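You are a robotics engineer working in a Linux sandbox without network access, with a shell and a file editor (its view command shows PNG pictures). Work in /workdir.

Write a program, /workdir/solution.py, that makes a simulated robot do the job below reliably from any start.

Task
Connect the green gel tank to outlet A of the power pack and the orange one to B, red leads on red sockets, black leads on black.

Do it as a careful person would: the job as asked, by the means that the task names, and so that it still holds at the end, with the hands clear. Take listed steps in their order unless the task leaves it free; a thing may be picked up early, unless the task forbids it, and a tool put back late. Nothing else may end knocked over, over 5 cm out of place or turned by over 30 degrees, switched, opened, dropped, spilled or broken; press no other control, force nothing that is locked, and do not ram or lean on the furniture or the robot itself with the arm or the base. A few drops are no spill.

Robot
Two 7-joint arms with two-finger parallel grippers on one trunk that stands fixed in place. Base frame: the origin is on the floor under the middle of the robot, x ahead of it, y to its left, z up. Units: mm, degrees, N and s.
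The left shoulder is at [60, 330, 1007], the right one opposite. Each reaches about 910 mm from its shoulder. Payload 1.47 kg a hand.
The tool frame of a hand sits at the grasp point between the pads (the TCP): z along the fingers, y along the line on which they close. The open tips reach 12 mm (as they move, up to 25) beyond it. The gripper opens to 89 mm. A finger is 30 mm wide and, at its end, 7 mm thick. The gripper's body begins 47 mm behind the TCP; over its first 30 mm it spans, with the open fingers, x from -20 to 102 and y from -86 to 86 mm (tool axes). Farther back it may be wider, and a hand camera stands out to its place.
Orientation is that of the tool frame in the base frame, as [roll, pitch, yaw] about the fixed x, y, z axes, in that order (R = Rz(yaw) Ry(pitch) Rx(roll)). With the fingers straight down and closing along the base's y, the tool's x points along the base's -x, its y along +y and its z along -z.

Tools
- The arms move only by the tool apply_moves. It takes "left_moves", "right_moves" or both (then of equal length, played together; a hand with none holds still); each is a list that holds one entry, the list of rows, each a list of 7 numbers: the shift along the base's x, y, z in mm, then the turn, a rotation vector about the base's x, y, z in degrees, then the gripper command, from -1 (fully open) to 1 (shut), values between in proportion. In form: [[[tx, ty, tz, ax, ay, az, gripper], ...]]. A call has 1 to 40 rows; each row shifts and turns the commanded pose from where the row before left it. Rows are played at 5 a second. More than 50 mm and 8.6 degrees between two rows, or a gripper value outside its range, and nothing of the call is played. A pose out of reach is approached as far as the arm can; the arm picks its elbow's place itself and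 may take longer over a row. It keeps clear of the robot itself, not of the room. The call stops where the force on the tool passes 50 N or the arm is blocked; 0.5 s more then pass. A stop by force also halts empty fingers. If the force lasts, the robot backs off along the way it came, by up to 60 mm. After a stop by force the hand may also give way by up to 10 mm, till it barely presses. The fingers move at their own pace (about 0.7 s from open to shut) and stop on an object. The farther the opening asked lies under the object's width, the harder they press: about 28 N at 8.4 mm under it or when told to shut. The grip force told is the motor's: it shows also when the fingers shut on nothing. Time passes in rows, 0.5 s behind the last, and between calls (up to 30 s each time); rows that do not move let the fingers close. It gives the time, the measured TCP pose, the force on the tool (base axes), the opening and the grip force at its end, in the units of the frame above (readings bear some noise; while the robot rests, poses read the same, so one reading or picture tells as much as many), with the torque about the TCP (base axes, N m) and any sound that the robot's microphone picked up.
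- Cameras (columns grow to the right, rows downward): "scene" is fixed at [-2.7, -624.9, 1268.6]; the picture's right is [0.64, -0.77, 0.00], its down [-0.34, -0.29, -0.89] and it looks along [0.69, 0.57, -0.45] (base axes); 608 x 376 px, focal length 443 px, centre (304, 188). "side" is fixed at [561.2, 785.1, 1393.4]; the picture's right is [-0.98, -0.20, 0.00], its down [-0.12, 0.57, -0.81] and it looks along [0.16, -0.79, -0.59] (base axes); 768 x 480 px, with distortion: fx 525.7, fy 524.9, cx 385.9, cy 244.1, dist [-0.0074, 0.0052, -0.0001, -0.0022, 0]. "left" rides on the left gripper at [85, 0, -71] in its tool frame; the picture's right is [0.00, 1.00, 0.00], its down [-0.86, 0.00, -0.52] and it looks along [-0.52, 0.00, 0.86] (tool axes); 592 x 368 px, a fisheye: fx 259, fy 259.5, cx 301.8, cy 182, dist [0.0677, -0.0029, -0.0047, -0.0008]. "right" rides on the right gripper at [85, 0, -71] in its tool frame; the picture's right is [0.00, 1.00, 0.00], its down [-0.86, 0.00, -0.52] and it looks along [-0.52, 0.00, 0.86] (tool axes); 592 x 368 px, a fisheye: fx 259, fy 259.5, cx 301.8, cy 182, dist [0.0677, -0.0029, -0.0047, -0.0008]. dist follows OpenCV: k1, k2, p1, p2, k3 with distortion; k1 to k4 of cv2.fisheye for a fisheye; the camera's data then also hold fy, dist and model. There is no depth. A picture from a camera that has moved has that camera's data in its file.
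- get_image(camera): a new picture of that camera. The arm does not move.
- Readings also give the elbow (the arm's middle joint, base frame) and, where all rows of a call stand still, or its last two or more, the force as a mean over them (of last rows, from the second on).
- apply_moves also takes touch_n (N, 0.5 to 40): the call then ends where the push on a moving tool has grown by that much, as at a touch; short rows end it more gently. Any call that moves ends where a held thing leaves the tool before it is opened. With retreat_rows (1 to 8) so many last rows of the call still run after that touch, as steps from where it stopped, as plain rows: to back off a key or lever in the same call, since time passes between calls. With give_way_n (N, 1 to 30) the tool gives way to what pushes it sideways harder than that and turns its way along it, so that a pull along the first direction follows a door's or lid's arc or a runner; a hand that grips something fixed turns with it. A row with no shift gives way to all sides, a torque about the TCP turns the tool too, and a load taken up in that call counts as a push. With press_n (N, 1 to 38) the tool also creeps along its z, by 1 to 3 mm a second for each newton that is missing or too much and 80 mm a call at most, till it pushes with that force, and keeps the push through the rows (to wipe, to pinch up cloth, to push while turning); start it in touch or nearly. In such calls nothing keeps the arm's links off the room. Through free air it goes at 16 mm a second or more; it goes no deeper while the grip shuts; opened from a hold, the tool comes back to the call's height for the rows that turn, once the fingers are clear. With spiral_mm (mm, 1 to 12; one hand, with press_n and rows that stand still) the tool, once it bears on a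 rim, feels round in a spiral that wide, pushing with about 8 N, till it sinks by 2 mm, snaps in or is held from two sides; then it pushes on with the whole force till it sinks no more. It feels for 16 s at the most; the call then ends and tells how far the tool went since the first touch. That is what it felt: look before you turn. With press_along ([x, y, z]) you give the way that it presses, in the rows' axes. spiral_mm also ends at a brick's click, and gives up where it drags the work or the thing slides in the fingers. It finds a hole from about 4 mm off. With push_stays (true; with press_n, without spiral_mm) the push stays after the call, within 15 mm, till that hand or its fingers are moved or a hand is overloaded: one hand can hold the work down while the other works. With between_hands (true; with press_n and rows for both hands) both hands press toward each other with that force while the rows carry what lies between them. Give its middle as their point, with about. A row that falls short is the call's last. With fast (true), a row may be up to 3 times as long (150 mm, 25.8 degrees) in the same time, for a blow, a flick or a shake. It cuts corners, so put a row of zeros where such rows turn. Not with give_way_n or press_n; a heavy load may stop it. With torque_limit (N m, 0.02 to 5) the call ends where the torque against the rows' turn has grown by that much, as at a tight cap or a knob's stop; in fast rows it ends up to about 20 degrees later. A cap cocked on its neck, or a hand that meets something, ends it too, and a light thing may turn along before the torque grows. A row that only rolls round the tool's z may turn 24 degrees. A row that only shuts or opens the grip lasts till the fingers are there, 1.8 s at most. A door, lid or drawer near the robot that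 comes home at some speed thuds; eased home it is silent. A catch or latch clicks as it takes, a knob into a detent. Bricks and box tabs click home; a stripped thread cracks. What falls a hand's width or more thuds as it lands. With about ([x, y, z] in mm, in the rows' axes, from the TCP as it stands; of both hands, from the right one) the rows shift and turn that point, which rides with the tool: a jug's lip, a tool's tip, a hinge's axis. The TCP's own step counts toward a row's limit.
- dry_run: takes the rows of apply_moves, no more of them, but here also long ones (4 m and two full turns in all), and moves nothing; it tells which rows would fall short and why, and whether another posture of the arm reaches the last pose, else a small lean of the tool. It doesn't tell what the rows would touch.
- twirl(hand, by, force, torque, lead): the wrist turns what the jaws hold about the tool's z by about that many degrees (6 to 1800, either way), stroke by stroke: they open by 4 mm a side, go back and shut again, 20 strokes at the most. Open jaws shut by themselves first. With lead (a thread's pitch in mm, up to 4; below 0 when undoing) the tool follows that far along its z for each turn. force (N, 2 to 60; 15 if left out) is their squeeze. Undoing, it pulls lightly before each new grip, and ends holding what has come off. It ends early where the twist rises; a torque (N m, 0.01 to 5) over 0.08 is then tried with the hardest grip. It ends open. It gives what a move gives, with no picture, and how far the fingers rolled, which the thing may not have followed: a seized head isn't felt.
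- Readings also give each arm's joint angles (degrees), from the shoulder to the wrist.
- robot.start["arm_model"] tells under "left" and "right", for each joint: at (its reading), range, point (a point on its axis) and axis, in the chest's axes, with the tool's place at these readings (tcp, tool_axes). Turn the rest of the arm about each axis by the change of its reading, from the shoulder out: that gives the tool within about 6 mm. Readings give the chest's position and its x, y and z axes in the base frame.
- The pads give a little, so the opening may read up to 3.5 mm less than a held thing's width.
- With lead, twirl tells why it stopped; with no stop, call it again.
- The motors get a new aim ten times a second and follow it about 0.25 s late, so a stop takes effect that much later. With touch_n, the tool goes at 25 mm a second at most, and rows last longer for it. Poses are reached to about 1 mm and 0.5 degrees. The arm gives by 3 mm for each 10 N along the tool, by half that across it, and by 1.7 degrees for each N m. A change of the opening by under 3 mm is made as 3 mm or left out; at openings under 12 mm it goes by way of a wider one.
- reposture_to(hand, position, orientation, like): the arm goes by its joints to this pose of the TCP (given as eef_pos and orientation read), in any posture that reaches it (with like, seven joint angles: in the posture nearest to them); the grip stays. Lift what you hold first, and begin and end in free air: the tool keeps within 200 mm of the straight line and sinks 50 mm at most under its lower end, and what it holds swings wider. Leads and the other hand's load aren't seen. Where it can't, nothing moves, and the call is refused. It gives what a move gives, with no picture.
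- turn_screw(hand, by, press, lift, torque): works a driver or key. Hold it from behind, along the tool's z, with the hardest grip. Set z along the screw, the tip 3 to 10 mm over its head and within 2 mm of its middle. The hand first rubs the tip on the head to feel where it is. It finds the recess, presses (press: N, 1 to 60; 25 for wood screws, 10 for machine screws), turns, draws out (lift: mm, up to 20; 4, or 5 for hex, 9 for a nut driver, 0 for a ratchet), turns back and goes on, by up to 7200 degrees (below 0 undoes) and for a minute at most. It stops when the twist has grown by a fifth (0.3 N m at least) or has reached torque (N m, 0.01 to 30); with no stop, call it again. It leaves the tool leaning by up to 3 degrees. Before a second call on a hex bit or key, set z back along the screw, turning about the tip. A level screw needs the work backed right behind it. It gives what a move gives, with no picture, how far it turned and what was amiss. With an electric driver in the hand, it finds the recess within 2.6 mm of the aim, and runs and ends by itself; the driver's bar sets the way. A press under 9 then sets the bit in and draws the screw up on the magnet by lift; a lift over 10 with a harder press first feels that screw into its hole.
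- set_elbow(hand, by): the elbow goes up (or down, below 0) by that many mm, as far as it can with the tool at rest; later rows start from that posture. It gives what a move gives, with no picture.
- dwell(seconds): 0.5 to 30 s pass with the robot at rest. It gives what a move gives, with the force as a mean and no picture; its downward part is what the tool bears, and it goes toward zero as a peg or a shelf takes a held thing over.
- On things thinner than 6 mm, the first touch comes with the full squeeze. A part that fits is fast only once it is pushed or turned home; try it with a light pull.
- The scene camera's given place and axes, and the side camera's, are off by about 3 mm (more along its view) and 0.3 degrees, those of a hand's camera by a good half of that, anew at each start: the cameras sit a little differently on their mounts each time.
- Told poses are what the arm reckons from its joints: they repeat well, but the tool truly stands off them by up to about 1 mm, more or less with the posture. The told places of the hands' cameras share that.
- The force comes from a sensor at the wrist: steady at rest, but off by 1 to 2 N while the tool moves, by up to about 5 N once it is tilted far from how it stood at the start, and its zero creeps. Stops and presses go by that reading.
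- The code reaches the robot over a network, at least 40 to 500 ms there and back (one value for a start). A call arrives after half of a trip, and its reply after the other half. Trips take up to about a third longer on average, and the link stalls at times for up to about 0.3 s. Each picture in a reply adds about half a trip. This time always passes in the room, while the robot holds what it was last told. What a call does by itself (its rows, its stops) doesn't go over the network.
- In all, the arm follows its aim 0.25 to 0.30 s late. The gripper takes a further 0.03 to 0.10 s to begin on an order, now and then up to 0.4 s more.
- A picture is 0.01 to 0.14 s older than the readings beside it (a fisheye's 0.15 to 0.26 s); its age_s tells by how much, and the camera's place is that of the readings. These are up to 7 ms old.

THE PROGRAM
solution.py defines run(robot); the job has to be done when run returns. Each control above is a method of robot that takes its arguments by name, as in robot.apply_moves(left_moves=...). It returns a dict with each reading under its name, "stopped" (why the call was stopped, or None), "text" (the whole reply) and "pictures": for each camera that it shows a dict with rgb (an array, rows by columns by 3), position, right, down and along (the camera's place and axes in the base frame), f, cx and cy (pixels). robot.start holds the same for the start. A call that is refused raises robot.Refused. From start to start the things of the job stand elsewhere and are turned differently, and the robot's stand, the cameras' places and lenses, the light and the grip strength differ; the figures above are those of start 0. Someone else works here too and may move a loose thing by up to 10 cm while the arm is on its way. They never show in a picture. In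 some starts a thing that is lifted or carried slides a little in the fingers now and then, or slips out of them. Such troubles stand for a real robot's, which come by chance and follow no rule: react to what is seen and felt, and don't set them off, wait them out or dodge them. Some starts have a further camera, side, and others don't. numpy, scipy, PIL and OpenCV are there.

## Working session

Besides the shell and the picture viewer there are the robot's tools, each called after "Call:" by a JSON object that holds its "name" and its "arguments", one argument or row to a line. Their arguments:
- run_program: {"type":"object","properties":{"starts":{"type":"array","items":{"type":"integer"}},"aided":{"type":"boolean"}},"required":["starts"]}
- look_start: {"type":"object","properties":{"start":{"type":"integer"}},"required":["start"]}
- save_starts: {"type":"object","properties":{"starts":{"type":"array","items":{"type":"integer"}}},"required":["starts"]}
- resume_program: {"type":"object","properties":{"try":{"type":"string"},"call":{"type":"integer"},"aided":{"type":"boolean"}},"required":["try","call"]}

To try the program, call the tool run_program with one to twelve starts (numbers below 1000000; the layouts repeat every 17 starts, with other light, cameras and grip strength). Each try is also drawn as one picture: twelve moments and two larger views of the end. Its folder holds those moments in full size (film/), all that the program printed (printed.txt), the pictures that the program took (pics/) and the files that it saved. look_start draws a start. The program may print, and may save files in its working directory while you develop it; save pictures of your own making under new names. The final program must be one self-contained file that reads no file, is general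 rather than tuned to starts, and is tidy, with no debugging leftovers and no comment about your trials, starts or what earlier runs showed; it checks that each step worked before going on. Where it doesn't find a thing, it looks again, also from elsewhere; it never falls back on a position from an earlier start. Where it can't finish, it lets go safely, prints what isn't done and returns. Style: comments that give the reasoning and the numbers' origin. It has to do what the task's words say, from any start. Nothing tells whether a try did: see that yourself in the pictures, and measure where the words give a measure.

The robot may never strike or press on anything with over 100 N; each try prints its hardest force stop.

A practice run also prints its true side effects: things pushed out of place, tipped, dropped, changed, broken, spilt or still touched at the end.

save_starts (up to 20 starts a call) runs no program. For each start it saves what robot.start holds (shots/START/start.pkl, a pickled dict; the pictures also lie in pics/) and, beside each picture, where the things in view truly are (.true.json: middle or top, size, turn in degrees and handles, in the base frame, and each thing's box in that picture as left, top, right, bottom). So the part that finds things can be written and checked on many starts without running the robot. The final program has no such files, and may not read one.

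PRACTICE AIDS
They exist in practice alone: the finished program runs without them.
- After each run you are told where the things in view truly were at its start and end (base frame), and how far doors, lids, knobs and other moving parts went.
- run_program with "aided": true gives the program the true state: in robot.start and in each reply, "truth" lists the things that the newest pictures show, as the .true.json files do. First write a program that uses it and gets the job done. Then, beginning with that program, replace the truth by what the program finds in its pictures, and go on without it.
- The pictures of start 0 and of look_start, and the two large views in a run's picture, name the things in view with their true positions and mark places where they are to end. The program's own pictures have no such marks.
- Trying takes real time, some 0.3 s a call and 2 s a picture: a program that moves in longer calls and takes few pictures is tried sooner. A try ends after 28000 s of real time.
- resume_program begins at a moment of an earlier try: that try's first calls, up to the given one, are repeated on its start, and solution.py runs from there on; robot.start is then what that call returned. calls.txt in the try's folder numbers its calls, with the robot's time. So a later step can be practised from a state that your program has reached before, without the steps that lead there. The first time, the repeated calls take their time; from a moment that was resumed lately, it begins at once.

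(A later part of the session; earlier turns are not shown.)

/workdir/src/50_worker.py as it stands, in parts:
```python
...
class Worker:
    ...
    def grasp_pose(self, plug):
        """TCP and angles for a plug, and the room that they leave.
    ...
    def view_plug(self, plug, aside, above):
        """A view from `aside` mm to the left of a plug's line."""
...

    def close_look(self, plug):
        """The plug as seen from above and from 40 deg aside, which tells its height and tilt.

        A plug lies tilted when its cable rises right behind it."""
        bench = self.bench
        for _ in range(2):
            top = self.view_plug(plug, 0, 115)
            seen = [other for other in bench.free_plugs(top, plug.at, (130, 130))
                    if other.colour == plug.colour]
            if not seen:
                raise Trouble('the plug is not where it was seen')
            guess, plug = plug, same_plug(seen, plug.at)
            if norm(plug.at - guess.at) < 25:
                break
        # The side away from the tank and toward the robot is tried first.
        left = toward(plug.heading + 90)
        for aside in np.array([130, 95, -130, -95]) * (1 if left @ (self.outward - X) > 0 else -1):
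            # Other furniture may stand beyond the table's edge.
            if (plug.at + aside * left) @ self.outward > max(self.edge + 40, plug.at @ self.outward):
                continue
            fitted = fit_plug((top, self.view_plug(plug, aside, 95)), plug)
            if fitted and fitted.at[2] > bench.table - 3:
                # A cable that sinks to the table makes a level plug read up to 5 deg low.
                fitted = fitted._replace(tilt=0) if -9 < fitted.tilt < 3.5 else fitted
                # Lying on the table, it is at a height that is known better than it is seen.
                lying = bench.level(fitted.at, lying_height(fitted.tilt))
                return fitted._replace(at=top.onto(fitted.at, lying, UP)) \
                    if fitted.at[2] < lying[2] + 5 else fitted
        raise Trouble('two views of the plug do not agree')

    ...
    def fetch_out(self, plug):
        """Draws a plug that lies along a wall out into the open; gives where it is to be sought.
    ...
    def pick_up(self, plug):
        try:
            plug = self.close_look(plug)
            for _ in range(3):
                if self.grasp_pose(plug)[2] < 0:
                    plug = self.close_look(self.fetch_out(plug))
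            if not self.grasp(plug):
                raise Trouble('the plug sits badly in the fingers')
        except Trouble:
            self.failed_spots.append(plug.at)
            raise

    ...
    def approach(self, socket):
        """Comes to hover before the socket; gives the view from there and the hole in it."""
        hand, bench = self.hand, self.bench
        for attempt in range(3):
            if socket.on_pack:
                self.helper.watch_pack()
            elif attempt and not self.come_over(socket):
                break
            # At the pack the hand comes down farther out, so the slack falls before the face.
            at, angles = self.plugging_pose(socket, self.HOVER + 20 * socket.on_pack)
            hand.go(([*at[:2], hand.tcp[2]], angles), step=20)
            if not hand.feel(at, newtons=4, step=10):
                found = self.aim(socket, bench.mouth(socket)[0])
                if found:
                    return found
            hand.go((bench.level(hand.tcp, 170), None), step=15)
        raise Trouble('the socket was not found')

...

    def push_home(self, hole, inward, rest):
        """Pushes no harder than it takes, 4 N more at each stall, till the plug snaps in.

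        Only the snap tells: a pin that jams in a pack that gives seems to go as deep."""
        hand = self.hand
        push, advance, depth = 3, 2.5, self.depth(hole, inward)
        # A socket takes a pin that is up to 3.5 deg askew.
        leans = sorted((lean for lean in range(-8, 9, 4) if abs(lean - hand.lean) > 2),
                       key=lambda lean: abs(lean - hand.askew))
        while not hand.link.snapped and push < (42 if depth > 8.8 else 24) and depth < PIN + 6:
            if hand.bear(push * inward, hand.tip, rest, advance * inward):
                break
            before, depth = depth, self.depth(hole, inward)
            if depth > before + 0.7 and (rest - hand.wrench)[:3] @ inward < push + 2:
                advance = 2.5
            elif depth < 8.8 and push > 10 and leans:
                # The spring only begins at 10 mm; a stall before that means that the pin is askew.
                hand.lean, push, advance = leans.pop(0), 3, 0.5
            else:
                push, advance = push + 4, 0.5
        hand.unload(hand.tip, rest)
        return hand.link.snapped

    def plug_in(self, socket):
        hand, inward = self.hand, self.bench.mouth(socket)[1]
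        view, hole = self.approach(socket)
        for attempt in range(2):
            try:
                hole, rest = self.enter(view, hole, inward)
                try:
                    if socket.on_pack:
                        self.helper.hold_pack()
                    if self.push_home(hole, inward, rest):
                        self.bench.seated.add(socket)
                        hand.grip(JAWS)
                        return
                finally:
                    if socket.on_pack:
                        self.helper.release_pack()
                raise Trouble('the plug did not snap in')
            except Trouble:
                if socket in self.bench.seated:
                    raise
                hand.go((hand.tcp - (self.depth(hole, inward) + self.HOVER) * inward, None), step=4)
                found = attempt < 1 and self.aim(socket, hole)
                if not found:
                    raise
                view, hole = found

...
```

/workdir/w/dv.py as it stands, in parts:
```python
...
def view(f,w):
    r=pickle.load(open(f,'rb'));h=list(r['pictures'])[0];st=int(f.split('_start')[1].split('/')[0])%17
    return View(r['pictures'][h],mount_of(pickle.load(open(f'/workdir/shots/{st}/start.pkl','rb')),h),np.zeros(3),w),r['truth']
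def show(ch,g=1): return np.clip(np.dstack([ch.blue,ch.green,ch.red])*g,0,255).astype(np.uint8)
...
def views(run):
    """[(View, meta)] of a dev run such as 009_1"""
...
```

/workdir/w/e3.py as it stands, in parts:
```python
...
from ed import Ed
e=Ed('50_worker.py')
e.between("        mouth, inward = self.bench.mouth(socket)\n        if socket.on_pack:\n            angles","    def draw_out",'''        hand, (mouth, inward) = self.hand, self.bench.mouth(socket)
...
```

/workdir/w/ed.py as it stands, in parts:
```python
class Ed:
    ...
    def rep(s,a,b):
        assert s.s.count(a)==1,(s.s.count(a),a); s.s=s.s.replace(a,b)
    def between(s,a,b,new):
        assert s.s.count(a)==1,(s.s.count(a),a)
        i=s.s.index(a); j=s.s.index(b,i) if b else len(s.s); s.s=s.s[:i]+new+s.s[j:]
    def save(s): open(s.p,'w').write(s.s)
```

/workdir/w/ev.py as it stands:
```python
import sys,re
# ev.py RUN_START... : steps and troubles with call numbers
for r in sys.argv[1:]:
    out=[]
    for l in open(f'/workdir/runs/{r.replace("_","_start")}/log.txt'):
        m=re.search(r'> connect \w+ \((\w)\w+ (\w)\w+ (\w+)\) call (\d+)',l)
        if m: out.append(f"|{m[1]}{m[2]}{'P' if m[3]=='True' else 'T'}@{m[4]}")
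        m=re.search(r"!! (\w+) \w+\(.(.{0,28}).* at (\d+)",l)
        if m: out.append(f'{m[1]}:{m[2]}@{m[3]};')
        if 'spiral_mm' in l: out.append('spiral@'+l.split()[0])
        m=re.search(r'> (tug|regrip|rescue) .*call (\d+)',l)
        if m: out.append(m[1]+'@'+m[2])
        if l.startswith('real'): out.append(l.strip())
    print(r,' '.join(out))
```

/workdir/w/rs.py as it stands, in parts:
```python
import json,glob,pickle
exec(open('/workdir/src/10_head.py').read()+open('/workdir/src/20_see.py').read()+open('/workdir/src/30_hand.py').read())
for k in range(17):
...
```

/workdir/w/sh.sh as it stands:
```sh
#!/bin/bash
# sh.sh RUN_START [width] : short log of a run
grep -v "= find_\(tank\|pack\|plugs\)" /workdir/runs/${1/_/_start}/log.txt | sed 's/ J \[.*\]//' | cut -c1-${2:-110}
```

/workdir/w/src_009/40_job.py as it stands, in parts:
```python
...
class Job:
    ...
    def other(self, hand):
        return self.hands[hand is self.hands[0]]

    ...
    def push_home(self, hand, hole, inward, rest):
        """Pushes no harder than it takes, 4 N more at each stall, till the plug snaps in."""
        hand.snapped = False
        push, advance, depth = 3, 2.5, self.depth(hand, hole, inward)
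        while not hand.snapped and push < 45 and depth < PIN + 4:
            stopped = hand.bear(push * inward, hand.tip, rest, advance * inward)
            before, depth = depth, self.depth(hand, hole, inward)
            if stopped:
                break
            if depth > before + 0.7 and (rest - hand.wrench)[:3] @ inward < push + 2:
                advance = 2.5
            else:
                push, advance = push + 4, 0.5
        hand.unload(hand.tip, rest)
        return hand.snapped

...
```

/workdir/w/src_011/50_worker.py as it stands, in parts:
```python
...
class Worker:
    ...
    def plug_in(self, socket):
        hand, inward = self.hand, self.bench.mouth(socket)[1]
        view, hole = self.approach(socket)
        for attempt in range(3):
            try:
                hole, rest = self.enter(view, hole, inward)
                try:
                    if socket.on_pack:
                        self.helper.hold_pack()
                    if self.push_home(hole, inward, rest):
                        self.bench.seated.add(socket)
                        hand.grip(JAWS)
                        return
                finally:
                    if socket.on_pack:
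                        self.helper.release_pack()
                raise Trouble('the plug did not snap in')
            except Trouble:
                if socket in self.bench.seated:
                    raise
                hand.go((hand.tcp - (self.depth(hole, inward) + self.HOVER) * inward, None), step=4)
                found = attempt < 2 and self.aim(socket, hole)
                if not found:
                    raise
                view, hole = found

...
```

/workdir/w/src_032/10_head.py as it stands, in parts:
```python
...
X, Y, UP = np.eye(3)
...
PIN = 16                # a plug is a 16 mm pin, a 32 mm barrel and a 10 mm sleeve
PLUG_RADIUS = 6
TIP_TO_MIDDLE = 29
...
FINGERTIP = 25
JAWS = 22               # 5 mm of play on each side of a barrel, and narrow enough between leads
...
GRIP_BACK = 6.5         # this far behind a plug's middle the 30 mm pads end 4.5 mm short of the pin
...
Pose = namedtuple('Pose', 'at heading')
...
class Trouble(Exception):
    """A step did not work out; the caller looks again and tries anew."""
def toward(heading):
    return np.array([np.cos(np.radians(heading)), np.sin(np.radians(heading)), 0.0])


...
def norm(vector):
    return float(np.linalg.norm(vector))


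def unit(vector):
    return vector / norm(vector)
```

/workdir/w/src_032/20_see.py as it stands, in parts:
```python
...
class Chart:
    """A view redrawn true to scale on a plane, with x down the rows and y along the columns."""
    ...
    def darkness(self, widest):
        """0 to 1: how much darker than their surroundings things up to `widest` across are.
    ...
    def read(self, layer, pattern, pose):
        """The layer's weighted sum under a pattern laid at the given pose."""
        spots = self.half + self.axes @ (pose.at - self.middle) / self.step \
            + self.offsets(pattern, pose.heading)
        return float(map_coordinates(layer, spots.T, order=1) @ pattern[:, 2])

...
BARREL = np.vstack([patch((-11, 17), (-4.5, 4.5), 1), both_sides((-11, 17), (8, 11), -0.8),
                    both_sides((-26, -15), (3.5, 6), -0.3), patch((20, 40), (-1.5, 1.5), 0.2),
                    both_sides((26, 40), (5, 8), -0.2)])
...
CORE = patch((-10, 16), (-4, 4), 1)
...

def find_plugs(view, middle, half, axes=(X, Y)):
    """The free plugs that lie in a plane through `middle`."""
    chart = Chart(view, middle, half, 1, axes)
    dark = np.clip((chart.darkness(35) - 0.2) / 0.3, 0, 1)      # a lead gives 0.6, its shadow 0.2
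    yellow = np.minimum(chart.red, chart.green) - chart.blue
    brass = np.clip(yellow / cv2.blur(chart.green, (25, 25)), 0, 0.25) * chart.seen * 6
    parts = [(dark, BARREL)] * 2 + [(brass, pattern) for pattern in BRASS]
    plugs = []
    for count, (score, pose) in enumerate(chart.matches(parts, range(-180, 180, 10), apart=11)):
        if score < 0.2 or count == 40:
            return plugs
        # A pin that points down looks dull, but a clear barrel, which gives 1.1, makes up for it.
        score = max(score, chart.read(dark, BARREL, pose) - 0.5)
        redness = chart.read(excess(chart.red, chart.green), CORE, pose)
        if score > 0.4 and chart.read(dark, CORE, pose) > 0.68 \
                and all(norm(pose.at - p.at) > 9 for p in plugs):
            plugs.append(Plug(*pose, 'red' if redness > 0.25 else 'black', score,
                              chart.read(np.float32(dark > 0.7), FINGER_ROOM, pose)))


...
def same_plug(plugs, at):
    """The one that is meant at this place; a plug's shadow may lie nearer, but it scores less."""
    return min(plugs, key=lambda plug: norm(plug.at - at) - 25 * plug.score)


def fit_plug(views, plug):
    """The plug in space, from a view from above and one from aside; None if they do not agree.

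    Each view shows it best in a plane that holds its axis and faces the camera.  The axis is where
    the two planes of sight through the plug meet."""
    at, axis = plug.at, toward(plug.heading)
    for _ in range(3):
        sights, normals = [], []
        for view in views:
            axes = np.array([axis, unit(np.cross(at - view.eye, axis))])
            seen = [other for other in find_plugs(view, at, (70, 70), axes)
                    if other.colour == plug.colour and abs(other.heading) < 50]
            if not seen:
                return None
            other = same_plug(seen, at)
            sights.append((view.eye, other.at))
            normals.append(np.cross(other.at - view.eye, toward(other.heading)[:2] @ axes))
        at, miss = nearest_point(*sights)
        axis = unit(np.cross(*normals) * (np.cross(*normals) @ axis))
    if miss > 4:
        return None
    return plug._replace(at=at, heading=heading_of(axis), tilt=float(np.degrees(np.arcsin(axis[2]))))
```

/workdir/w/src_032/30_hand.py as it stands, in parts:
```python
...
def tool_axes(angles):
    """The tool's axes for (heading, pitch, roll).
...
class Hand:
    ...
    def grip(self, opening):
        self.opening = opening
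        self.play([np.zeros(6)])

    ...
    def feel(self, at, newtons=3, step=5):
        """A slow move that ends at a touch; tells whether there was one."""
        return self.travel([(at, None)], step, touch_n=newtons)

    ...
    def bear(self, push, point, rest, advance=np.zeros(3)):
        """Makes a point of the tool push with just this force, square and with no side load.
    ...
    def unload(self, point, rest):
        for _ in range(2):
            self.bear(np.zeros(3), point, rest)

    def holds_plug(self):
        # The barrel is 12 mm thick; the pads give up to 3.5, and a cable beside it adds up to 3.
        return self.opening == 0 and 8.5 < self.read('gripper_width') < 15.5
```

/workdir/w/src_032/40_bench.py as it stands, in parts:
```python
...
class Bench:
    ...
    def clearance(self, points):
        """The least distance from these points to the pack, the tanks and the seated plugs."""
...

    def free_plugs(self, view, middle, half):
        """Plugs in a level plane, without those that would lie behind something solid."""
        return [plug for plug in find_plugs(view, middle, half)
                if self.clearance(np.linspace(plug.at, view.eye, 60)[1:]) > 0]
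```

View /workdir/w/m.png

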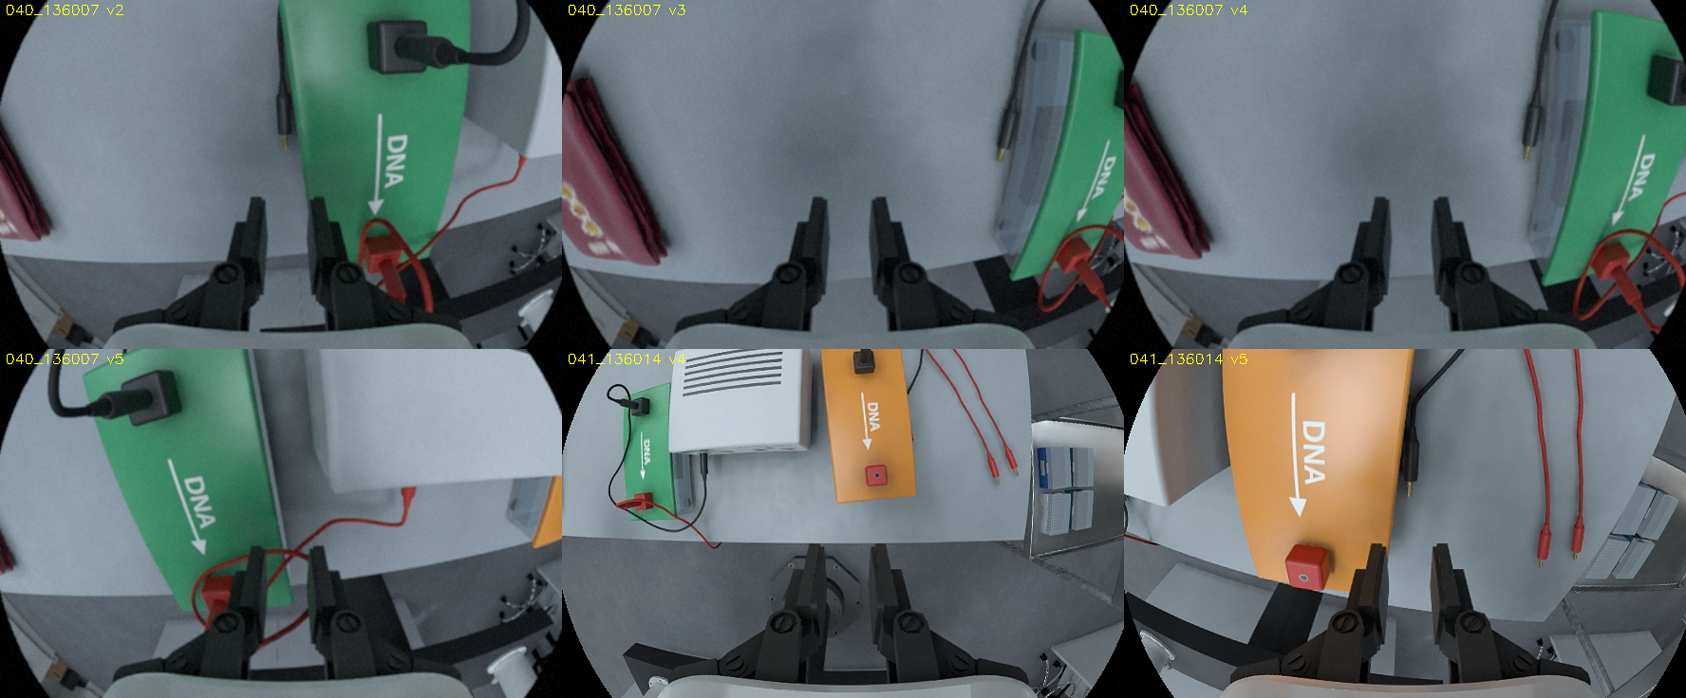

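```bash
cd /workdir && python3 - <<'E'
exec(open('/workdir/w/dv.py').read())
np.set_printoptions(precision=1,suppress=True)
get,M=views('040_136007')
at=np.array([669.6,318.3,746.2]);axis=toward(-8.9);ims=[]
for n in (2,3,4):
    v,m=get(n)
    axes=np.array([axis,unit(np.cross(at-v.eye,axis))])
    print(n,[(p.at,round(p.heading),round(p.score,2)) for p in find_plugs(v,at,(70,70),axes)])
    ch=Chart(v,at,(70,70),1,axes);dark=np.clip((ch.darkness(35)-.2)/.3,0,1)
    print('  core',ch.read(dark,CORE,Pose(at,0)),'barrel',ch.read(dark,BARREL,Pose(at,0)))
    ims.append(np.vstack([show(ch,1.3),np.uint8(np.dstack([dark*255]*3))]))
cv2.imwrite('w/m.png',cv2.resize(np.hstack(ims),None,fx=2.5,fy=2.5))
E
python3 w/ev.py 032_136004; w/sh.sh 032_136004 150 | awk '/> connect right .orange .* True/{c++} c==1' | grep -v "haul\|^ *v" | head -90
```

```text
2 [(array([669.6, 318.3, 746.2]), 0, 1.05)]
  core 0.9509169645760785 barrel 1.0422052393829664
3 [(array([669.7, 319.1, 745.6]), -1, 0.81)]
  core 0.6800581853739287 barrel 0.7257669869804364
4 []
  core 0.6175949310394264 barrel 0.530481630904388
032_136004 |grT@22 |grP@64 |gbT@131 DROP:dropped at [715 285 915]")@149; haul:the plug has slipped out')@152; |gbP@208 DROP:dropped at [ 568  245 1080]"@224; haul:the plug has slipped out')@227; |obT@287 |obP@331 hold_pack:a pose is out of reach')@365; close_look:the plug is not where it was@408; close_look:the plug is not where it was@420; close_look:the plug is not where it was@433; close_look:two views of the plug do not@455; |orT@457 |orP@500 |obP@554 close_look:the plug is not where it was@564; close_look:the plug is not where it was@575; close_look:the plug is not where it was@587; close_look:two views of the plug do not@607; close_look:the plug is not where it was@620; real 3695.02
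 > connect right (orange black True) call 331
  > spot_plug right black call 331
  < spot_plug ([ 681.8 -364.7 746.4] 27.25 black 0.90 0.07 0)
  > pick_up right ([ 681.8 -364.7 746.4] 27.25 black 0.90 0.07 0) call 332
   > close_look right ([ 681.8 -364.7 746.4] 27.25 black 0.90 0.07 0) call 332
    m333 r t787 7 [ 659.7 -376.6 860.6] F [-0.6 -0.2 0.3] w 21.6   
    m335 r t790 5 [ 715.4 -493.2 841.1] F [-0.5 0.  0. ] w 21.6   
    = fit_plug (v50 v51) ([ 679.6 -366.2 746.4] 26.57 black 0.82 0.10 0) -> ([ 678.9 -366.5 743.5] 26.51 black 0.82 0.10 -5.17)
   < close_look ([ 679.7 -366.1 746.4] 26.51 black 0.82 0.10 0)
   > grasp right ([ 679.7 -366.1 746.4] 26.51 black 0.82 0.10 0) call 336
    > straddle right [ 685.5 -363.2 765.4] (26.51 0 0) call 336
     m337 r t796 5 [ 684.7 -362.8 840.9] F [-0.5 0.  0.2] w 21.6   
     m338 r t797 4 [ 686.2 -363.1 795.1] F [-0.8 -0.2 0.5] w 21.6   
     m339 r t799 4 [ 685.1 -363.5 779.3] F [-0.5 0.1 0.5] w 21.6   
     m340 r t802 10 [ 685.5 -363.9 768.9] F [-0.9 -0.1 1.2] w 21.2  TOUCH 
    m341 r t803 2 [ 685.5 -364.1 769.7] F [-0.6 -0.1 0.3] w 21.6   
    m342 r t804 1 [ 685.5 -364.1 769.8] F [-0.7 -0.1 0.3] w 15.5   
    m343 r t806 6 [ 685.9 -363.4 769.3] F [-0.8 -0.2 1.2] w 15.1  TOUCH 
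    m344 r t807 1 [ 685.8 -363.4 769.3] F [-0.6 -0.1 0.5] w 11.1   
    m345 r t810 6 [ 699. -356.9 808.3] F [-0.5 -0.2 0. ] w 11.1   
      held truth centre in tool [-7.1 -0.1 23.5] tilt 90
    = find_tip v52 [-35.5  0.  23.4] 9 -> (0.15 [-36.  0.1 23.4] 10.25)
   < grasp True
  > lift_off right call 346
   m347 r t813 6 [ 728.5 -356.7 849.9] F [-0.9 0.  0.1] w 11.1   
  > carry_to_pack right (orange black True) call 347
   > hoist right 120 130 370 call 347
    m348 r t819 12 [ 795.2 -317.9 941.1] F [-0.7 -0.1 0.2] w 11.1   
    m349 r t827 17 [ 793.1 -318. 1110.3] F [-0.8 0.  0.1] w 11.1   
   < hoist True
   m350 r t837 22 [ 580. -283. 1079.6] F [-0.5 -0.2 0.3] w 11.1   
   m351 r t841 17 [ 579.9 -281.2 1060.8] F [-0.5 -0.2 0.5] w 11.1   
   m352 r t852 27 [566.4 -48.7 931.4] F [-0.5 -0.2 0.3] w 11.1   
  > approach right (orange black True) call 352
   m354 r t855 2 [575. -47.5 931.3] F [-0.7 -0.3 0.3] w 11.1   
   m355 r t861 13 [574.7 -47. 804.7] F [-0.6 -0.1 0.4] w 11.1   
   m356 r t863 5 [595.6 -47.2 806.4] F [-0.7 -0.2 0.5] w 11.1   
     held truth centre in tool [-6.7 -0.8 24.4] tilt 98
   = find_tip v54 [-36.  0.1 23.4] 16 -> (0.19 [-40.5  0.1 23.4] 14.75)
   = find_hole v54 [656. -45.2 782.4] [1. 0. 0.] -> (0.30 [656. -45.1 779.9] black)
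  < approach (v54 [656. -45.1 779.9])
  > enter right v54 [656. -45.1 779.9] [1. 0. 0.] call 357
   m358 r t865 3 [605. -40.1 803.2] F [-0.7 -0.2 0.4] w 11.1   
   m359 r t868 24 [621.3 -40.5 803.2] F [-1. -0.2 0.4] w 11.1  TOUCH 
   m360 r t871 6 [612.3 -45.9 800. ] F [-0.6 -0.2 0.5] w 11.1   
   m361 r t872 2 [616.1 -45.6 800. ] F [-0.6 -0.2 0.4] w 11.1   
   m362 r t874 2 [617.9 -45.9 798.6] F [-0.7 -0.2 0.4] w 11.1   
   m363 r t876 6 [624.3 -46. 800.1] F [-1.2 -0.4 0.6] w 11.1  TOUCH 
   m364 r t877 3 [628.7 -45.5 804.2] F [-4. -0.2 0.5] w 11.1 lean7  
  < enter ([661.8 -44.9 776.1] [-0.7 -0.2 0.4 0. -0.1 0. ])
  > hold_pack left call 364
   m365 l t880 14 [727.8 18.3 986.4] F [-1.4 -1.2 -0.4] w 0.0   
   !! hold_pack Trouble('a pose is out of reach') at 365 
  > release_pack left call 365
   m366 l t884 14 [ 555.5 302.3 1031.8] F [-0.7 0.  0.1] w 22.1   
   = unwind left [ 555.5 302.3 1030.4] (0 20 0) -> None
  m368 r t889 9 [600.9 -46.8 805.4] F [-0.5 -0.2 0.3] w 11.1   
  m369 r t890 3 [596.9 -46.3 799.8] F [-0.5 -0.3 0.5] w 11.1   
    held truth centre in tool [-7.4 0.2 25. ] tilt 94
  = find_tip v55 [-40.5  0.1 23.4] 16 -> (0.17 [-36.3  0.2 23.4] 11.50)
  = find_hole v55 [661.8 -44.9 776.1] [1. 0. 0.] -> (0.31 [661.8 -45. 776.4] black)
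  > enter right v55 [661.8 -45. 776.4] [1. 0. 0.] call 370
   m371 r t893 4 [614.7 -40.3 799.5] F [-0.4 -0.3 0.2] w 11.1   
   m372 r t895 24 [620.9 -40.4 799.5] F [-0.9 -0.2 0.3] w 11.1  TOUCH 
   m373 r t897 5 [612.1 -46.7 802.8] F [-0.4 -0.2 0.3] w 11.1   
   m374 r t898 2 [615.7 -45.7 802.6] F [-0.6 -0.2 0.3] w 11.1   
   m375 r t900 2 [618.9 -46.2 802.4] F [-0.7 -0.3 0.2] w 11.1   
   m376 r t902 5 [624.8 -46.2 802.6] F [-2.8 -0.6 0.5] w 11.1   
  < enter ([657.3 -45.2 779.3] [-0.7 -0.3 0.2 0. -0.1 0. ])
  > hold_pack left call 376
   m377 l t906 14 [747.1 -12.7 892.3] F [-1.3 -1.4 -0.1] w 0.0   
   m378 l t909 14 [747.8 -12.3 861.6] F [-1.9 -1.2 -0.2] w 0.0  TOUCH 
   m379 l t911 3 [747. -12.3 861.5] F [ 2.2 -0.7 11.6] w 0.0   
   m380 l t912 3 [746.6 -12.2 861.5] F [ 7.4 -2. 22.8] w 0.0   
   m381 l t915 10 [746.6 -12.2 861.5] F [ 6.9 -1.6 23.8] w 0.0 push_stays   
  > push_home right [657.3 -45.2 779.3] [1. 0. 0.] [-0.7 -0.3 0.2 0. -0.1 0. ] call 381
   m382 r t917 3 [626.3 -45.9 803. ] F [-6.9 -1.2 1.2] w 11.1 O [ 7.5 -1.7 23.5] [746.5 -12.2 861.5]   
   m383 r t918 3 [626.6 -45.9 803.1] F [-8.2 -0.9 1.5] w 11.1 O [ 6.9 -1.8 23.4] [746.5 -12.2 861.5]   
   m384 r t920 3 [629.5 -46.1 803.1] F [-8.4 -0.1 -0.4] w 11.1 O [ 7.6 -1.9 23.5] [746.5 -12.2 861.5]   
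   m385 r t922 3 [630.7 -45.8 803.4] F [-15.9 -2.  1.2] w 11.1 O [ 8.3 -2. 23. ] [746.5 -12.2 861.5]   
   m386 r t923 3 [632.8 -45.7 806.5] F [-13.5  0.  4.6] w 9.7 O [ 7.1 -1.4 23.5] [746.2 -12.4 861.7]   
   m387 r t925 3 [635.6 -45.1 808.8] F [-16.6 -1.2  1.7] w 7.6 O [ 7.2 -2. 23.2] [746.2 -12.4 861.7]   
   m388 r t926 3 [641.4 -46. 811.4] F [-13.1 -0.2  2.2] w 0.0 O [ 5. -1.1 24.1] [745.5 -12.4 861.5]   
   m389 r t927 3 [641.4 -46. 811.4] F [-3.1 -0.7 0.7] w 0.0 O [ 4.6 -0.8 24.4] [745.5 -12.5 861.5]  stopped in row 1 (right hand): the held thing left
   m390 r t929 3 [640.8 -45.9 812.2] F [-0.6 -0.1 0.3] w 0.0 O [ 4.2 -0.8 24.6] [745.5 -12.5 861.5]   
   m391 r t930 3 [640.8 -45.9 812. ] F [-2.5 -0.5 0.4] w 0.0 O [ 4.2 -0.7 24.5] [745.5 -12.5 861.5]   
  < push_home False
  > release_pack left call 391
   m392 l t933 7 [745.9 -12.9 862. ] F [-1.7 -1.4 0. ] w 0.0   
   m393 l t934 3 [746.1 -12.8 862.7] F [-1.7 -1.3 -0.3] w 0.0   
```

View /workdir/w/m.png

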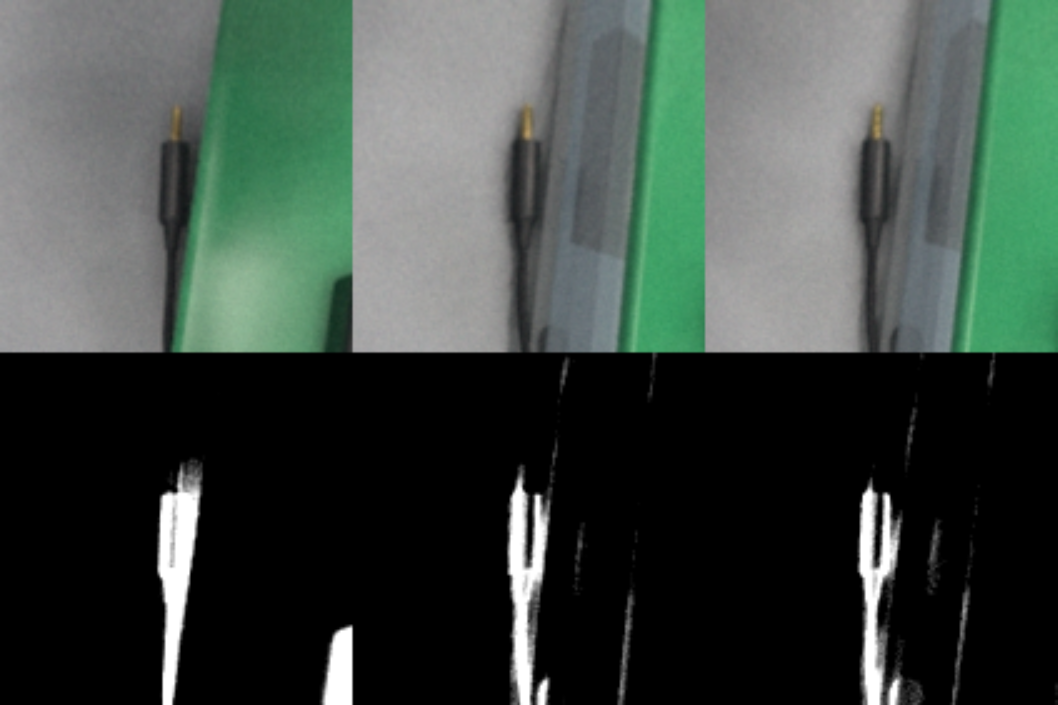

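```bash
cd /workdir && cat > w/gd.py <<'E'
import re,glob,sys
rows=[]
for f in sorted(sum((glob.glob(f'/workdir/runs/{r}_*/log.txt') for r in sys.argv[1:]),[])):
    cur=None
    for l in open(f):
        m=re.search(r'> straddle \w+ \[.*\] \(\S+ (\S+) (\S+)\) call (\d+)',l)
        if m: cur=dict(run=f.split('/')[3].replace('start',''),pitch=float(m[1]),roll=float(m[2]),call=m[3],z=[],est=None,ev=[],w=[]);rows.append(cur)
        if not cur: continue
        m=re.search(r'held truth centre in tool \[\s*(\S+)\s+(\S+)\s+(\S+?)\s*\]',l)
        if m: cur['z'].append(float(m[3]))
        m=re.search(r'find_tip v\d+ \[\s*(\S+)\s+(\S+)\s+(\S+?)\s*\] 9 ',l)
        if m: cur['est']=float(m[3])
        m=re.search(r'< (grasp|push_home) (\w+)',l)
        if m: cur['ev'].append(m[1][0]+m[2][0])
        m=re.search(r"!! (\w+)",l)
        if m: cur['ev'].append(m[1])
        if '> connect' in l or '> recover' in l: cur=None
R=[r for r in rows if r['est']]
import numpy as np
print(len(R),np.histogram([r['est'] for r in R],np.arange(17,27))[0])
for r in sorted(R,key=lambda r:r['est']):
    if r['est']>21.4 or max(r['z'])>22.5: print(r['run'],r['call'],'p',r['pitch'],'r',r['roll'],'est',r['est'],r['z'],r['ev'])
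E
python3 w/gd.py 022 024 032
```

```text
298 [  3  17 178  40  32  18   9   0   0]
024_102002 89 p 0.0 r 0.0 est 21.4 [21.9, 22.6, 22.0, 21.7] ['gT', 'approach']
024_119001 344 p 0.0 r 10.0 est 21.5 [22.5, 22.4, 19.8] ['gT', 'pT']
024_102010 284 p 0.0 r 0.0 est 21.6 [19.1, 17.3, 17.4, 17.2] ['gT', 'approach']
024_102010 463 p 0.0 r 0.0 est 21.6 [20.0, 19.2, 19.8] ['gT', 'pT']
032_136009 276 p 0.0 r 10.0 est 21.6 [19.8, 20.5, 20.7] ['gT', 'pT']
022_68012 27 p 0.0 r -14.0 est 21.7 [20.8, 21.1, 19.8, 19.6] ['gT', 'pT']
022_68016 235 p 0.0 r 10.0 est 21.7 [21.3, 21.2, 22.4] ['gT', 'pT']
024_102010 78 p 0.0 r 0.0 est 21.7 [20.1, 18.5, 19.1, 18.5] ['gT', 'enter', 'enter']
024_119001 27 p 0.0 r -14.0 est 21.7 [21.9, 22.6, 20.8, 20.8] ['gT', 'pT']
024_119002 370 p 0.0 r 12.0 est 21.7 [22.6, 22.4, 23.2] ['gT', 'pT']
032_136001 30 p 0.0 r -12.0 est 21.7 [21.5, 21.0, 19.7] ['gT', 'pT']
032_136003 320 p 0.0 r 8.0 est 21.7 [21.4, 21.7] ['gT', 'pT']
022_68013 27 p 0.0 r -12.0 est 21.8 [22.0, 21.2, 20.5, 20.8] ['gT', 'pT']
032_136000 27 p 0.0 r -12.0 est 21.8 [21.5] ['gT', 'DROP', 'haul']
024_102009 255 p 0.0 r 10.0 est 21.9 [21.0, 20.9, 20.5, 21.4] ['gT', 'pT']
024_102010 234 p 0.0 r 0.0 est 21.9 [19.7, 19.0, 18.5] ['gT', 'pT']
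024_102012 183 p 0.0 r -8.0 est 21.9 [21.9, 21.7, 20.2] ['gT', 'pT']
032_136004 161 p 0.0 r -14.0 est 21.9 [21.8, 21.6, 22.8] ['gT', 'pT']
024_102001 259 p 0.0 r 12.0 est 22.0 [22.2, 23.0, 22.9] ['gT', 'pT']
032_136002 252 p 0.0 r 12.0 est 22.0 [21.4, 21.4] ['gT', 'DROP', 'haul']
022_68001 253 p 0.0 r 12.0 est 22.1 [20.9, 21.6, 20.9] ['gT', 'pT']
022_68002 270 p 0.0 r 12.0 est 22.1 [21.8, 22.4, 21.9] ['gT', 'pT']
022_68000 29 p 0.0 r -12.0 est 22.2 [21.9, 21.3, 21.5] ['gT', 'pT']
024_102001 31 p 0.0 r -14.0 est 22.2 [22.4, 22.6, 21.5, 21.6] ['gT', 'pT']
024_102002 472 p 0.0 r 14.0 est 22.2 [22.8, 22.3, 21.4] ['gT', 'pT']
022_68007 256 p 0.0 r 16.0 est 22.3 [23.4, 22.9, 23.3] ['gT', 'pT']
032_136001 255 p 0.0 r 12.0 est 22.3 [21.9, 22.1] ['gT', 'DROP', 'haul']
022_68001 30 p 0.0 r -12.0 est 22.4 [21.5, 22.2, 21.1, 20.5] ['gT', 'pT']
024_119002 72 p 0.0 r 0.0 est 22.4 [22.7, 23.0, 23.5] ['gT', 'pT']
024_102002 208 p -15.58 r 0.0 est 22.5 [24.7, 25.1, 24.8, 25.5] ['gT', 'approach']
032_136004 235 p 0.0 r -18.0 est 22.5 [22.7, 22.8] ['gT', 'pT']
024_102005 288 p 0.0 r 0.0 est 22.7 [22.9, 23.3] ['gT', 'pT']
024_102006 239 p 0.0 r 16.0 est 22.8 [22.2, 22.9, 23.4] ['gT', 'pT']
032_136012 28 p 0.0 r -16.0 est 22.8 [22.7, 22.2, 21.0] ['gT', 'pT']
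022_68013 330 p 0.0 r 0.0 est 22.9 [21.8, 25.4] ['gT', 'pF']
032_136007 336 p 0.0 r 16.0 est 22.9 [22.1, 22.5, 23.7] ['gT', 'pT']
022_68004 290 p 0.0 r 0.0 est 23.2 [24.7, 24.7] ['gT', 'pT']
022_68013 389 p -10.33 r 16.0 est 23.3 [24.4, 25.1] ['gT', 'pT']
024_102009 335 p 0.0 r 0.0 est 23.3 [23.5, 23.4] ['gT', 'pT']
032_136009 355 p 0.0 r 0.0 est 23.3 [22.4, 22.9] ['gT', 'pT']
032_136004 336 p 0.0 r 0.0 est 23.4 [23.5, 24.4, 25.0] ['gT', 'hold_pack', 'pF']
032_136002 70 p 0.0 r 0.0 est 23.5 [23.2, 23.6] ['gT', 'pT']
022_68002 71 p 0.0 r 0.0 est 23.6 [23.4, 23.8] ['gT', 'pT']
024_102010 29 p 0.0 r -8.0 est 23.6 [21.8, 21.2, 19.7] ['gT', 'pT']
024_102012 29 p 0.0 r -14.0 est 23.6 [22.4, 23.2, 20.9] ['gT', 'pT']
```

```bash
cd /workdir && grep -nE "^ *(m|e)(36[3-7]|377|28[0-6]) " runs/032_start136004/log.txt | cut -c1-170; grep -n "^ *36[4-7] " runs/032_start136004/calls.txt | cut -c1-400; grep -c "hold_pack Trouble" runs/0{22,24,32}_*/log.txt | grep -v ":0"; grep -h -A1 "> hold_pack left" runs/032_*/log.txt | grep " m" | cut -c1-120 | head -30
```

```text
574:   m280 r t662 7 [748.2 -23.6 862.7] F [-0.5 0.  0.2] w 0.0 J [ -2 49 31 85  8 20 -49]   
575:   m281 r t663 3 [748.3 -23.6 863.2] F [-0.7 0.  0.3] w 0.0 J [ -2 49 31 85  8 20 -49]   
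576:   m282 r t668 18 [ 555.4 -339.3 1030.9] F [-0.6 0.2 0.1] w 22.1 J [-34 -13 31 125 11 46 -9]   
579:   m284 l t672 5 [633.7 48.7 848.3] F [-0.4 -0.1 -0.2] w 22.1 J [  5  44  30  80 -23  63 -140]   
580:   m285 l t676 10 [633.4 48. 940.6] F [-0.7 -0.2 -0.4] w 22.1 J [  6  39  32  71 -20  75 -142]   
582:   m286 l t683 30 [ 555.6 299.8 1029.4] F [-0.5 -0.2 0.2] w 22.1 J [-17 -12 20 125  5 46  0]   
736:   m363 r t876 6 [624.3 -46. 800.1] F [-1.2 -0.4 0.6] w 11.1 J [ 11  44  21  85 -17  54 -145]  TOUCH 
737:   m364 r t877 3 [628.7 -45.5 804.2] F [-4. -0.2 0.5] w 11.1 J [ 12  50  22  72 -14  68 -148] lean7  
740:   m365 l t880 14 [727.8 18.3 986.4] F [-1.4 -1.2 -0.4] w 0.0 J [ -3 35 33 85  0 30 -31]   
743:   m366 l t884 14 [ 555.5 302.3 1031.8] F [-0.7 0.  0.1] w 22.1 J [-37 -14 38 125 11 47 -4]   
760:   m377 l t906 14 [747.1 -12.7 892.3] F [-1.3 -1.4 -0.1] w 0.0 J [ 8 46 22 80 17 23 -50]   
364:364 877.4 s apply_moves
365:365 880.3 s apply_moves
366:366 884.1 s apply_moves
367:367 886.1 s reposture_to
runs/032_start136004/log.txt:1
   m363 l t891 14 [736.4 -9. 892.7] F [0. 0.4 0.9] w 0.0 J [ 5 45 25 84 14 22 -49]   
   m453 l t1130 14 [736.2 -8.4 892.5] F [0. 0.3 1. ] w 0.0 J [ -3 48 35 84 -2 20 -38]   
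   m407 l t888 14 [ 745. -128.7 892.6] F [-0.2 0.6 -0.1] w 0.0 J [ 20 59 21 59  1 28 -30]   
   m552 l t1257 14 [ 744.4 -128.5 891. ] F [ 0.1 0.8 -0.1] w 0.0 J [ 16 61 28 59 -10 28 -25]   
   m475 l t1145 14 [743.8 -8.6 891.7] F [-0.8 -0.3 -0.9] w 0.0 J [ 4 46 26 82 11 22 -47]   
   m348 l t772 14 [736.2 47.6 891.8] F [-0.4 -0.3 0.8] w 0.0 J [ -4 42 29 90 17 22 -55]   
   m484 l t1059 14 [737.3 48.7 891.9] F [0. 0. 0.2] w 0.0 J [-11 46 39 90  1 21 -45]   
   m365 l t880 14 [727.8 18.3 986.4] F [-1.4 -1.2 -0.4] w 0.0 J [ -3 35 33 85  0 30 -31]   
   m377 l t906 14 [747.1 -12.7 892.3] F [-1.3 -1.4 -0.1] w 0.0 J [ 8 46 22 80 17 23 -50]   
   m532 l t1418 14 [746.5 -12.9 892. ] F [-2.3 -1.9 0.2] w 0.0 J [ 0 49 32 80  1 22 -40]   
   m440 l t1140 14 [742.4 76. 891.9] F [-0.6 0.2 0.4] w 0.0 J [ -6 41 29 90 20 23 -60]   
   m540 l t1356 14 [741.9 76.2 891.5] F [-0.2 0.4 0.4] w 0.0 J [-12 44 37 91  8 22 -52]   
   m402 l t811 14 [746.2 -30.5 890.1] F [-0.2 0.6 0.9] w 0.0 J [ 12 47 18 78 20 24 -50]   
   m564 l t1119 14 [745.8 -30.1 890.9] F [-0.3 0.3 1.1] w 0.0 J [ 10 48 22 78 15 23 -47]   
   m312 l t688 14 [730.5 -27.1 891.6] F [-0.4 -0.8 0.8] w 0.0 J [ 12 44 19 83 22 21 -52]   
   m468 l t998 14 [732.1 -27.6 891.9] F [-0.5 -0.5 1.2] w 0.0 J [ 3 47 30 83  4 20 -40]   
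   m406 l t1139 14 [744.7 -13.3 891.8] F [ 0.1 -0.2 0.3] w 0.0 J [ 2 48 30 81  5 22 -42]   
   m571 l t1574 14 [744. -14.4 892.7] F [ 0. -0.5 0.9] w 0.0 J [ -4 51 38 81 -9 22 -34]   
   m552 l t1433 14 [743.8 -11.9 892.6] F [ 0.7 0.4 -1.4] w 0.0 J [ 6 46 24 81 14 23 -48]   
```

```bash
cd /workdir && python3 - <<'E'
import sys; sys.path.insert(0,'w')
from ed import Ed
e=Ed('50_worker.py')
e.between('''    def close_look(self, plug):''','''            fitted = fit_plug(''','''    def look_down(self, plug):
        """A view from above a plug, and the plug as that view shows it."""
        for _ in range(2):
            top = self.view_plug(plug, 0, 115)
            seen = [other for other in self.bench.free_plugs(top, plug.at, (130, 130))
                    if other.colour == plug.colour]
            if not seen:
                raise Trouble('the plug is not where it was seen')
            guess, plug = plug, same_plug(seen, plug.at)
            if norm(plug.at - guess.at) < 25:
                break
        return top, plug

    def look_aside(self, top, plug):
        """The plug with its height and tilt, from a second view 40 deg aside.

        A plug lies tilted when its cable rises right behind it."""
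        bench, left = self.bench, toward(plug.heading + 90)
        # The side away from the tank and toward the robot is tried first.
        for aside in np.array([130, 95, -130, -95]) * (1 if left @ (self.outward - X) > 0 else -1):
            eye = plug.at + aside * left + 165 * UP
            # Other furniture may stand beyond the table's edge.
            if eye @ self.outward > max(self.edge + 40, plug.at @ self.outward) or bench.hides(plug.at, eye):
                continue
''')
e.rep('''            plug = self.close_look(plug)
            for _ in range(3):
                if self.grasp_pose(plug)[2] < 0:
                    plug = self.close_look(self.fetch_out(plug))
''','''            top, plug = self.look_down(plug)
            for _ in range(3):
                if self.grasp_pose(plug)[2] < 1:
                    top, plug = self.look_down(self.fetch_out(plug))
            plug = self.look_aside(top, plug)
''')
e.rep('''    def push_home(self, hole, inward, rest):''','''    def grip_anew(self, hole, inward, rest):
        """Takes a deeper hold of a plug that its socket's spring already holds."""
        hand = self.hand
        hand.unload(hand.tip, rest)
        depth = min(self.depth(hole, inward), PIN - 3)
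        hand.grip(JAWS)
        hand.tip = np.array([-GRIP_BACK - TIP_TO_MIDDLE, 0, FINGERTIP - PLUG_RADIUS - 1])
        hand.feel(hole + depth * inward - tool_axes(hand.angles) @ hand.tip)
        hand.grip(0)
        if not hand.holds_plug():
            raise Trouble('the plug has slipped out')

    def push_home(self, hole, inward, rest):''')
e.rep('''        push, advance, depth = 3, 2.5, self.depth(hole, inward)
''','''        push, advance, depth, width = 3, 2.5, self.depth(hole, inward), hand.read('gripper_width')
''')
e.rep('''            if hand.bear(push * inward, hand.tip, rest, advance * inward):
                break
            before, depth''','''            stopped = hand.bear(push * inward, hand.tip, rest, advance * inward)
            # Held at their very tips, the round barrel gets squeezed out of the jaws.
            if hand.read('gripper_width') < width - 1 and not hand.link.snapped:
                self.grip_anew(hole, inward, rest)
                width = hand.read('gripper_width')
            elif stopped:
                break
            before, depth''')
e.rep("for attempt in range(2):\n            try:\n                hole, rest","for attempt in range(3):\n            try:\n                hole, rest")
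e.rep("found = attempt < 1 and","found = attempt < 2 and")
e.save()
e=Ed('40_bench.py')
e.between('''    def free_plugs(self''','','''    def hides(self, point, eye):
        return self.clearance(np.linspace(point, eye, 60)[1:]) <= 0

    def free_plugs(self, view, middle, half):
        """Plugs in a level plane, without those that would lie behind something solid."""
        return [plug for plug in find_plugs(view, middle, half) if not self.hides(plug.at, view.eye)]
''')
e.save()
e=Ed('20_see.py')
e.rep('''def find_plugs(view, middle, half, axes=(X, Y)):
    """The free plugs that lie in a plane through `middle`."""''','''def find_plugs(view, middle, half, axes=(X, Y), solid=0.68):
    """The free plugs that lie in a plane through `middle`.

    `solid` is how much of a barrel has to be dark; two cables side by side stay under 0.68."""''')
e.rep("chart.read(dark, CORE, pose) > 0.68","chart.read(dark, CORE, pose) > solid")
e.rep('''            seen = [other for other in find_plugs(view, at, (70, 70), axes)
''','''            # From aside, a highlight may cover two fifths of the barrel.
            seen = [other for other in find_plugs(view, at, (70, 70), axes, solid=0.55)
''')
e.save()
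E
sed -i "s/close_look/look_down look_aside grip_anew/" w/dev.py
grep -n "> push_home\|> hold_pack\|> enter" runs/032_start136004/log.txt | sed -n 9,18p | cut -c1-140; cat runs/032_start136004/log.txt | grep -c .
python3 w/res2.py 032_136007 208 'W[0].connect(Socket("green","black",True))' 032_136004 381 'W[0].rest=np.r_[-1.3,-1.4,-.1,0,0,0]
hole,inw=np.array([657.3,-45.2,779.3]),toward(bench.pack.heading)
print(W[1].push_home(hole,inw,np.array([-0.7,-0.3,0.2,0,-0.1,0])))
W[1].hand.look();W[1].hand.grip(JAWS);W[0].release_pack();W[1].withdraw(Socket("orange","black",True))'
```

```text
553:  > hold_pack right call 262
559:  > push_home left [652.5 48.3 780.9] [1. 0. 0.] [-0.8 -0.1 -0.4 0. -0.1 -0. ] call 267
648:  > enter right v48 [ 736.9 -192.1 821.4] [-0. -0. -1.] call 311
656:  > push_home right [ 737.2 -191.7 820.6] [-0. -0. -1.] [-0.8 -0.2 0.1 -0.1 -0. -0.1] call 317
730:  > enter right v54 [656. -45.1 779.9] [1. 0. 0.] call 357
739:  > hold_pack left call 364
751:  > enter right v55 [661.8 -45. 776.4] [1. 0. 0.] call 370
759:  > hold_pack left call 376
765:  > push_home right [657.3 -45.2 779.3] [1. 0. 0.] [-0.7 -0.3 0.2 0. -0.1 0. ] call 381
1023:  > enter right v86 [ 587. -204.9 821.4] [-0. -0. -1.] call 479
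1358
1644 solution.py
```

Call:
{"name": "resume_program", "arguments": {
  "try": "032_start136007",
  "call": 208,
  "aided": true
}}

```text
start 136007: the program ran to its end; ended at 575 s after 70 calls; force stops 0; side effects: none; picture: runs/042_start136007/film.png
truly, at the start (base frame, mm): red lead middle [716.0, 362.0, 742.0]; red banana plug middle [561.0, 368.0, 746.0], turned -100.0 degrees; red banana plug middle [569.0, 412.0, 746.0], turned -100.0 degrees; black lead middle [752.0, 507.0, 742.0]; black banana plug middle [600.0, 475.0, 746.0], turned -86.0 degrees; black banana plug middle [598.0, 520.0, 746.0], turned -86.0 degrees; black lead middle [714.0, -197.0, 742.0]; black banana plug middle [560.0, -198.0, 746.0], turned -81.0 degrees; black banana plug middle [566.0, -242.0, 746.0], turned -81.0 degrees; red lead middle [794.0, -348.0, 742.0]; red banana plug middle [641.0, -325.0, 746.0], turned -91.0 degrees; red banana plug middle [640.0, -370.0, 746.0], turned -91.0 degrees; electrophoresis tank middle [662.0, -108.0, 780.0], turned -177.0 degrees; electrophoresis tank middle [646.0, 256.0, 780.0], turned 179.0 degrees; gel power pack middle [728.0, 71.0, 787.0], turned -91.0 degrees
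truly, at the end (base frame, mm): red lead middle [581.0, 229.0, 819.0]; red banana plug middle [572.0, 257.0, 834.0], turned -137.0 degrees; red banana plug middle [641.0, 99.0, 780.0], turned 89.0 degrees; black lead middle [619.0, 230.0, 845.0]; black banana plug middle [721.0, 255.0, 834.0], turned -141.0 degrees; black banana plug middle [641.0, 141.0, 780.0], turned -90.0 degrees; black lead middle [714.0, -197.0, 742.0]; black banana plug middle [560.0, -198.0, 746.0], turned -81.0 degrees; black banana plug middle [566.0, -242.0, 746.0], turned -81.0 degrees; red lead middle [794.0, -348.0, 742.0]; red banana plug middle [641.0, -325.0, 746.0], turned -91.0 degrees; red banana plug middle [640.0, -370.0, 746.0], turned -91.0 degrees; electrophoresis tank middle [646.0, 256.0, 780.0], turned 179.0 degrees; electrophoresis tank middle [662.0, -108.0, 780.0], turned -177.0 degrees; gel power pack middle [728.0, 71.0, 787.0], turned -91.0 degrees
```

Call:
{"name": "resume_program", "arguments": {
  "try": "032_start136004",
  "call": 381,
  "aided": true
}}

```text
start 136004: the program ran to its end; ended at 962 s after 23 calls; force stops 0; side effects: none; picture: runs/043_start136004/film.png
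truly, at the start (base frame, mm): red lead middle [704.0, 297.0, 742.0]; red banana plug middle [551.0, 274.0, 746.0], turned -90.0 degrees; red banana plug middle [551.0, 319.0, 746.0], turned -90.0 degrees; black lead middle [791.0, 406.0, 742.0]; black banana plug middle [645.0, 355.0, 746.0], turned -79.0 degrees; black banana plug middle [637.0, 399.0, 746.0], turned -79.0 degrees; black lead middle [814.0, -291.0, 742.0]; black banana plug middle [663.0, -325.0, 746.0], turned -69.0 degrees; black banana plug middle [679.0, -367.0, 746.0], turned -69.0 degrees; red lead middle [726.0, -394.0, 742.0]; red banana plug middle [570.0, -388.0, 746.0], turned -60.0 degrees; red banana plug middle [592.0, -427.0, 746.0], turned -60.0 degrees; electrophoresis tank middle [662.0, -198.0, 780.0], turned -175.0 degrees; electrophoresis tank middle [657.0, 166.0, 780.0], turned 178.0 degrees
truly, at the end (base frame, mm): red lead middle [588.0, 137.0, 818.0]; red banana plug middle [582.0, 168.0, 835.0], turned -140.0 degrees; red banana plug middle [649.0, 3.0, 780.0], turned 93.0 degrees; black lead middle [632.0, 156.0, 823.0]; black banana plug middle [648.0, 44.0, 780.0], turned 93.0 degrees; black banana plug middle [732.0, 164.0, 834.0], turned -130.0 degrees; black lead middle [666.0, -155.0, 807.0]; black banana plug middle [737.0, -192.0, 834.0], turned -33.0 degrees; black banana plug middle [651.0, -49.0, 780.0], turned 91.0 degrees; red lead middle [726.0, -394.0, 742.0]; red banana plug middle [570.0, -388.0, 746.0], turned -61.0 degrees; red banana plug middle [592.0, -427.0, 746.0], turned -60.0 degrees; electrophoresis tank middle [657.0, 166.0, 780.0], turned 178.0 degrees; electrophoresis tank middle [662.0, -198.0, 780.0], turned -175.0 degrees; gel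 power pack middle [739.0, -19.0, 787.0], turned -87.0 degrees
truly, parts that move: tip box lid turns from 0 (shut) to 110 (open) degrees: -0 at the start, -0 to -0 on the way, -0 at the end
False
```

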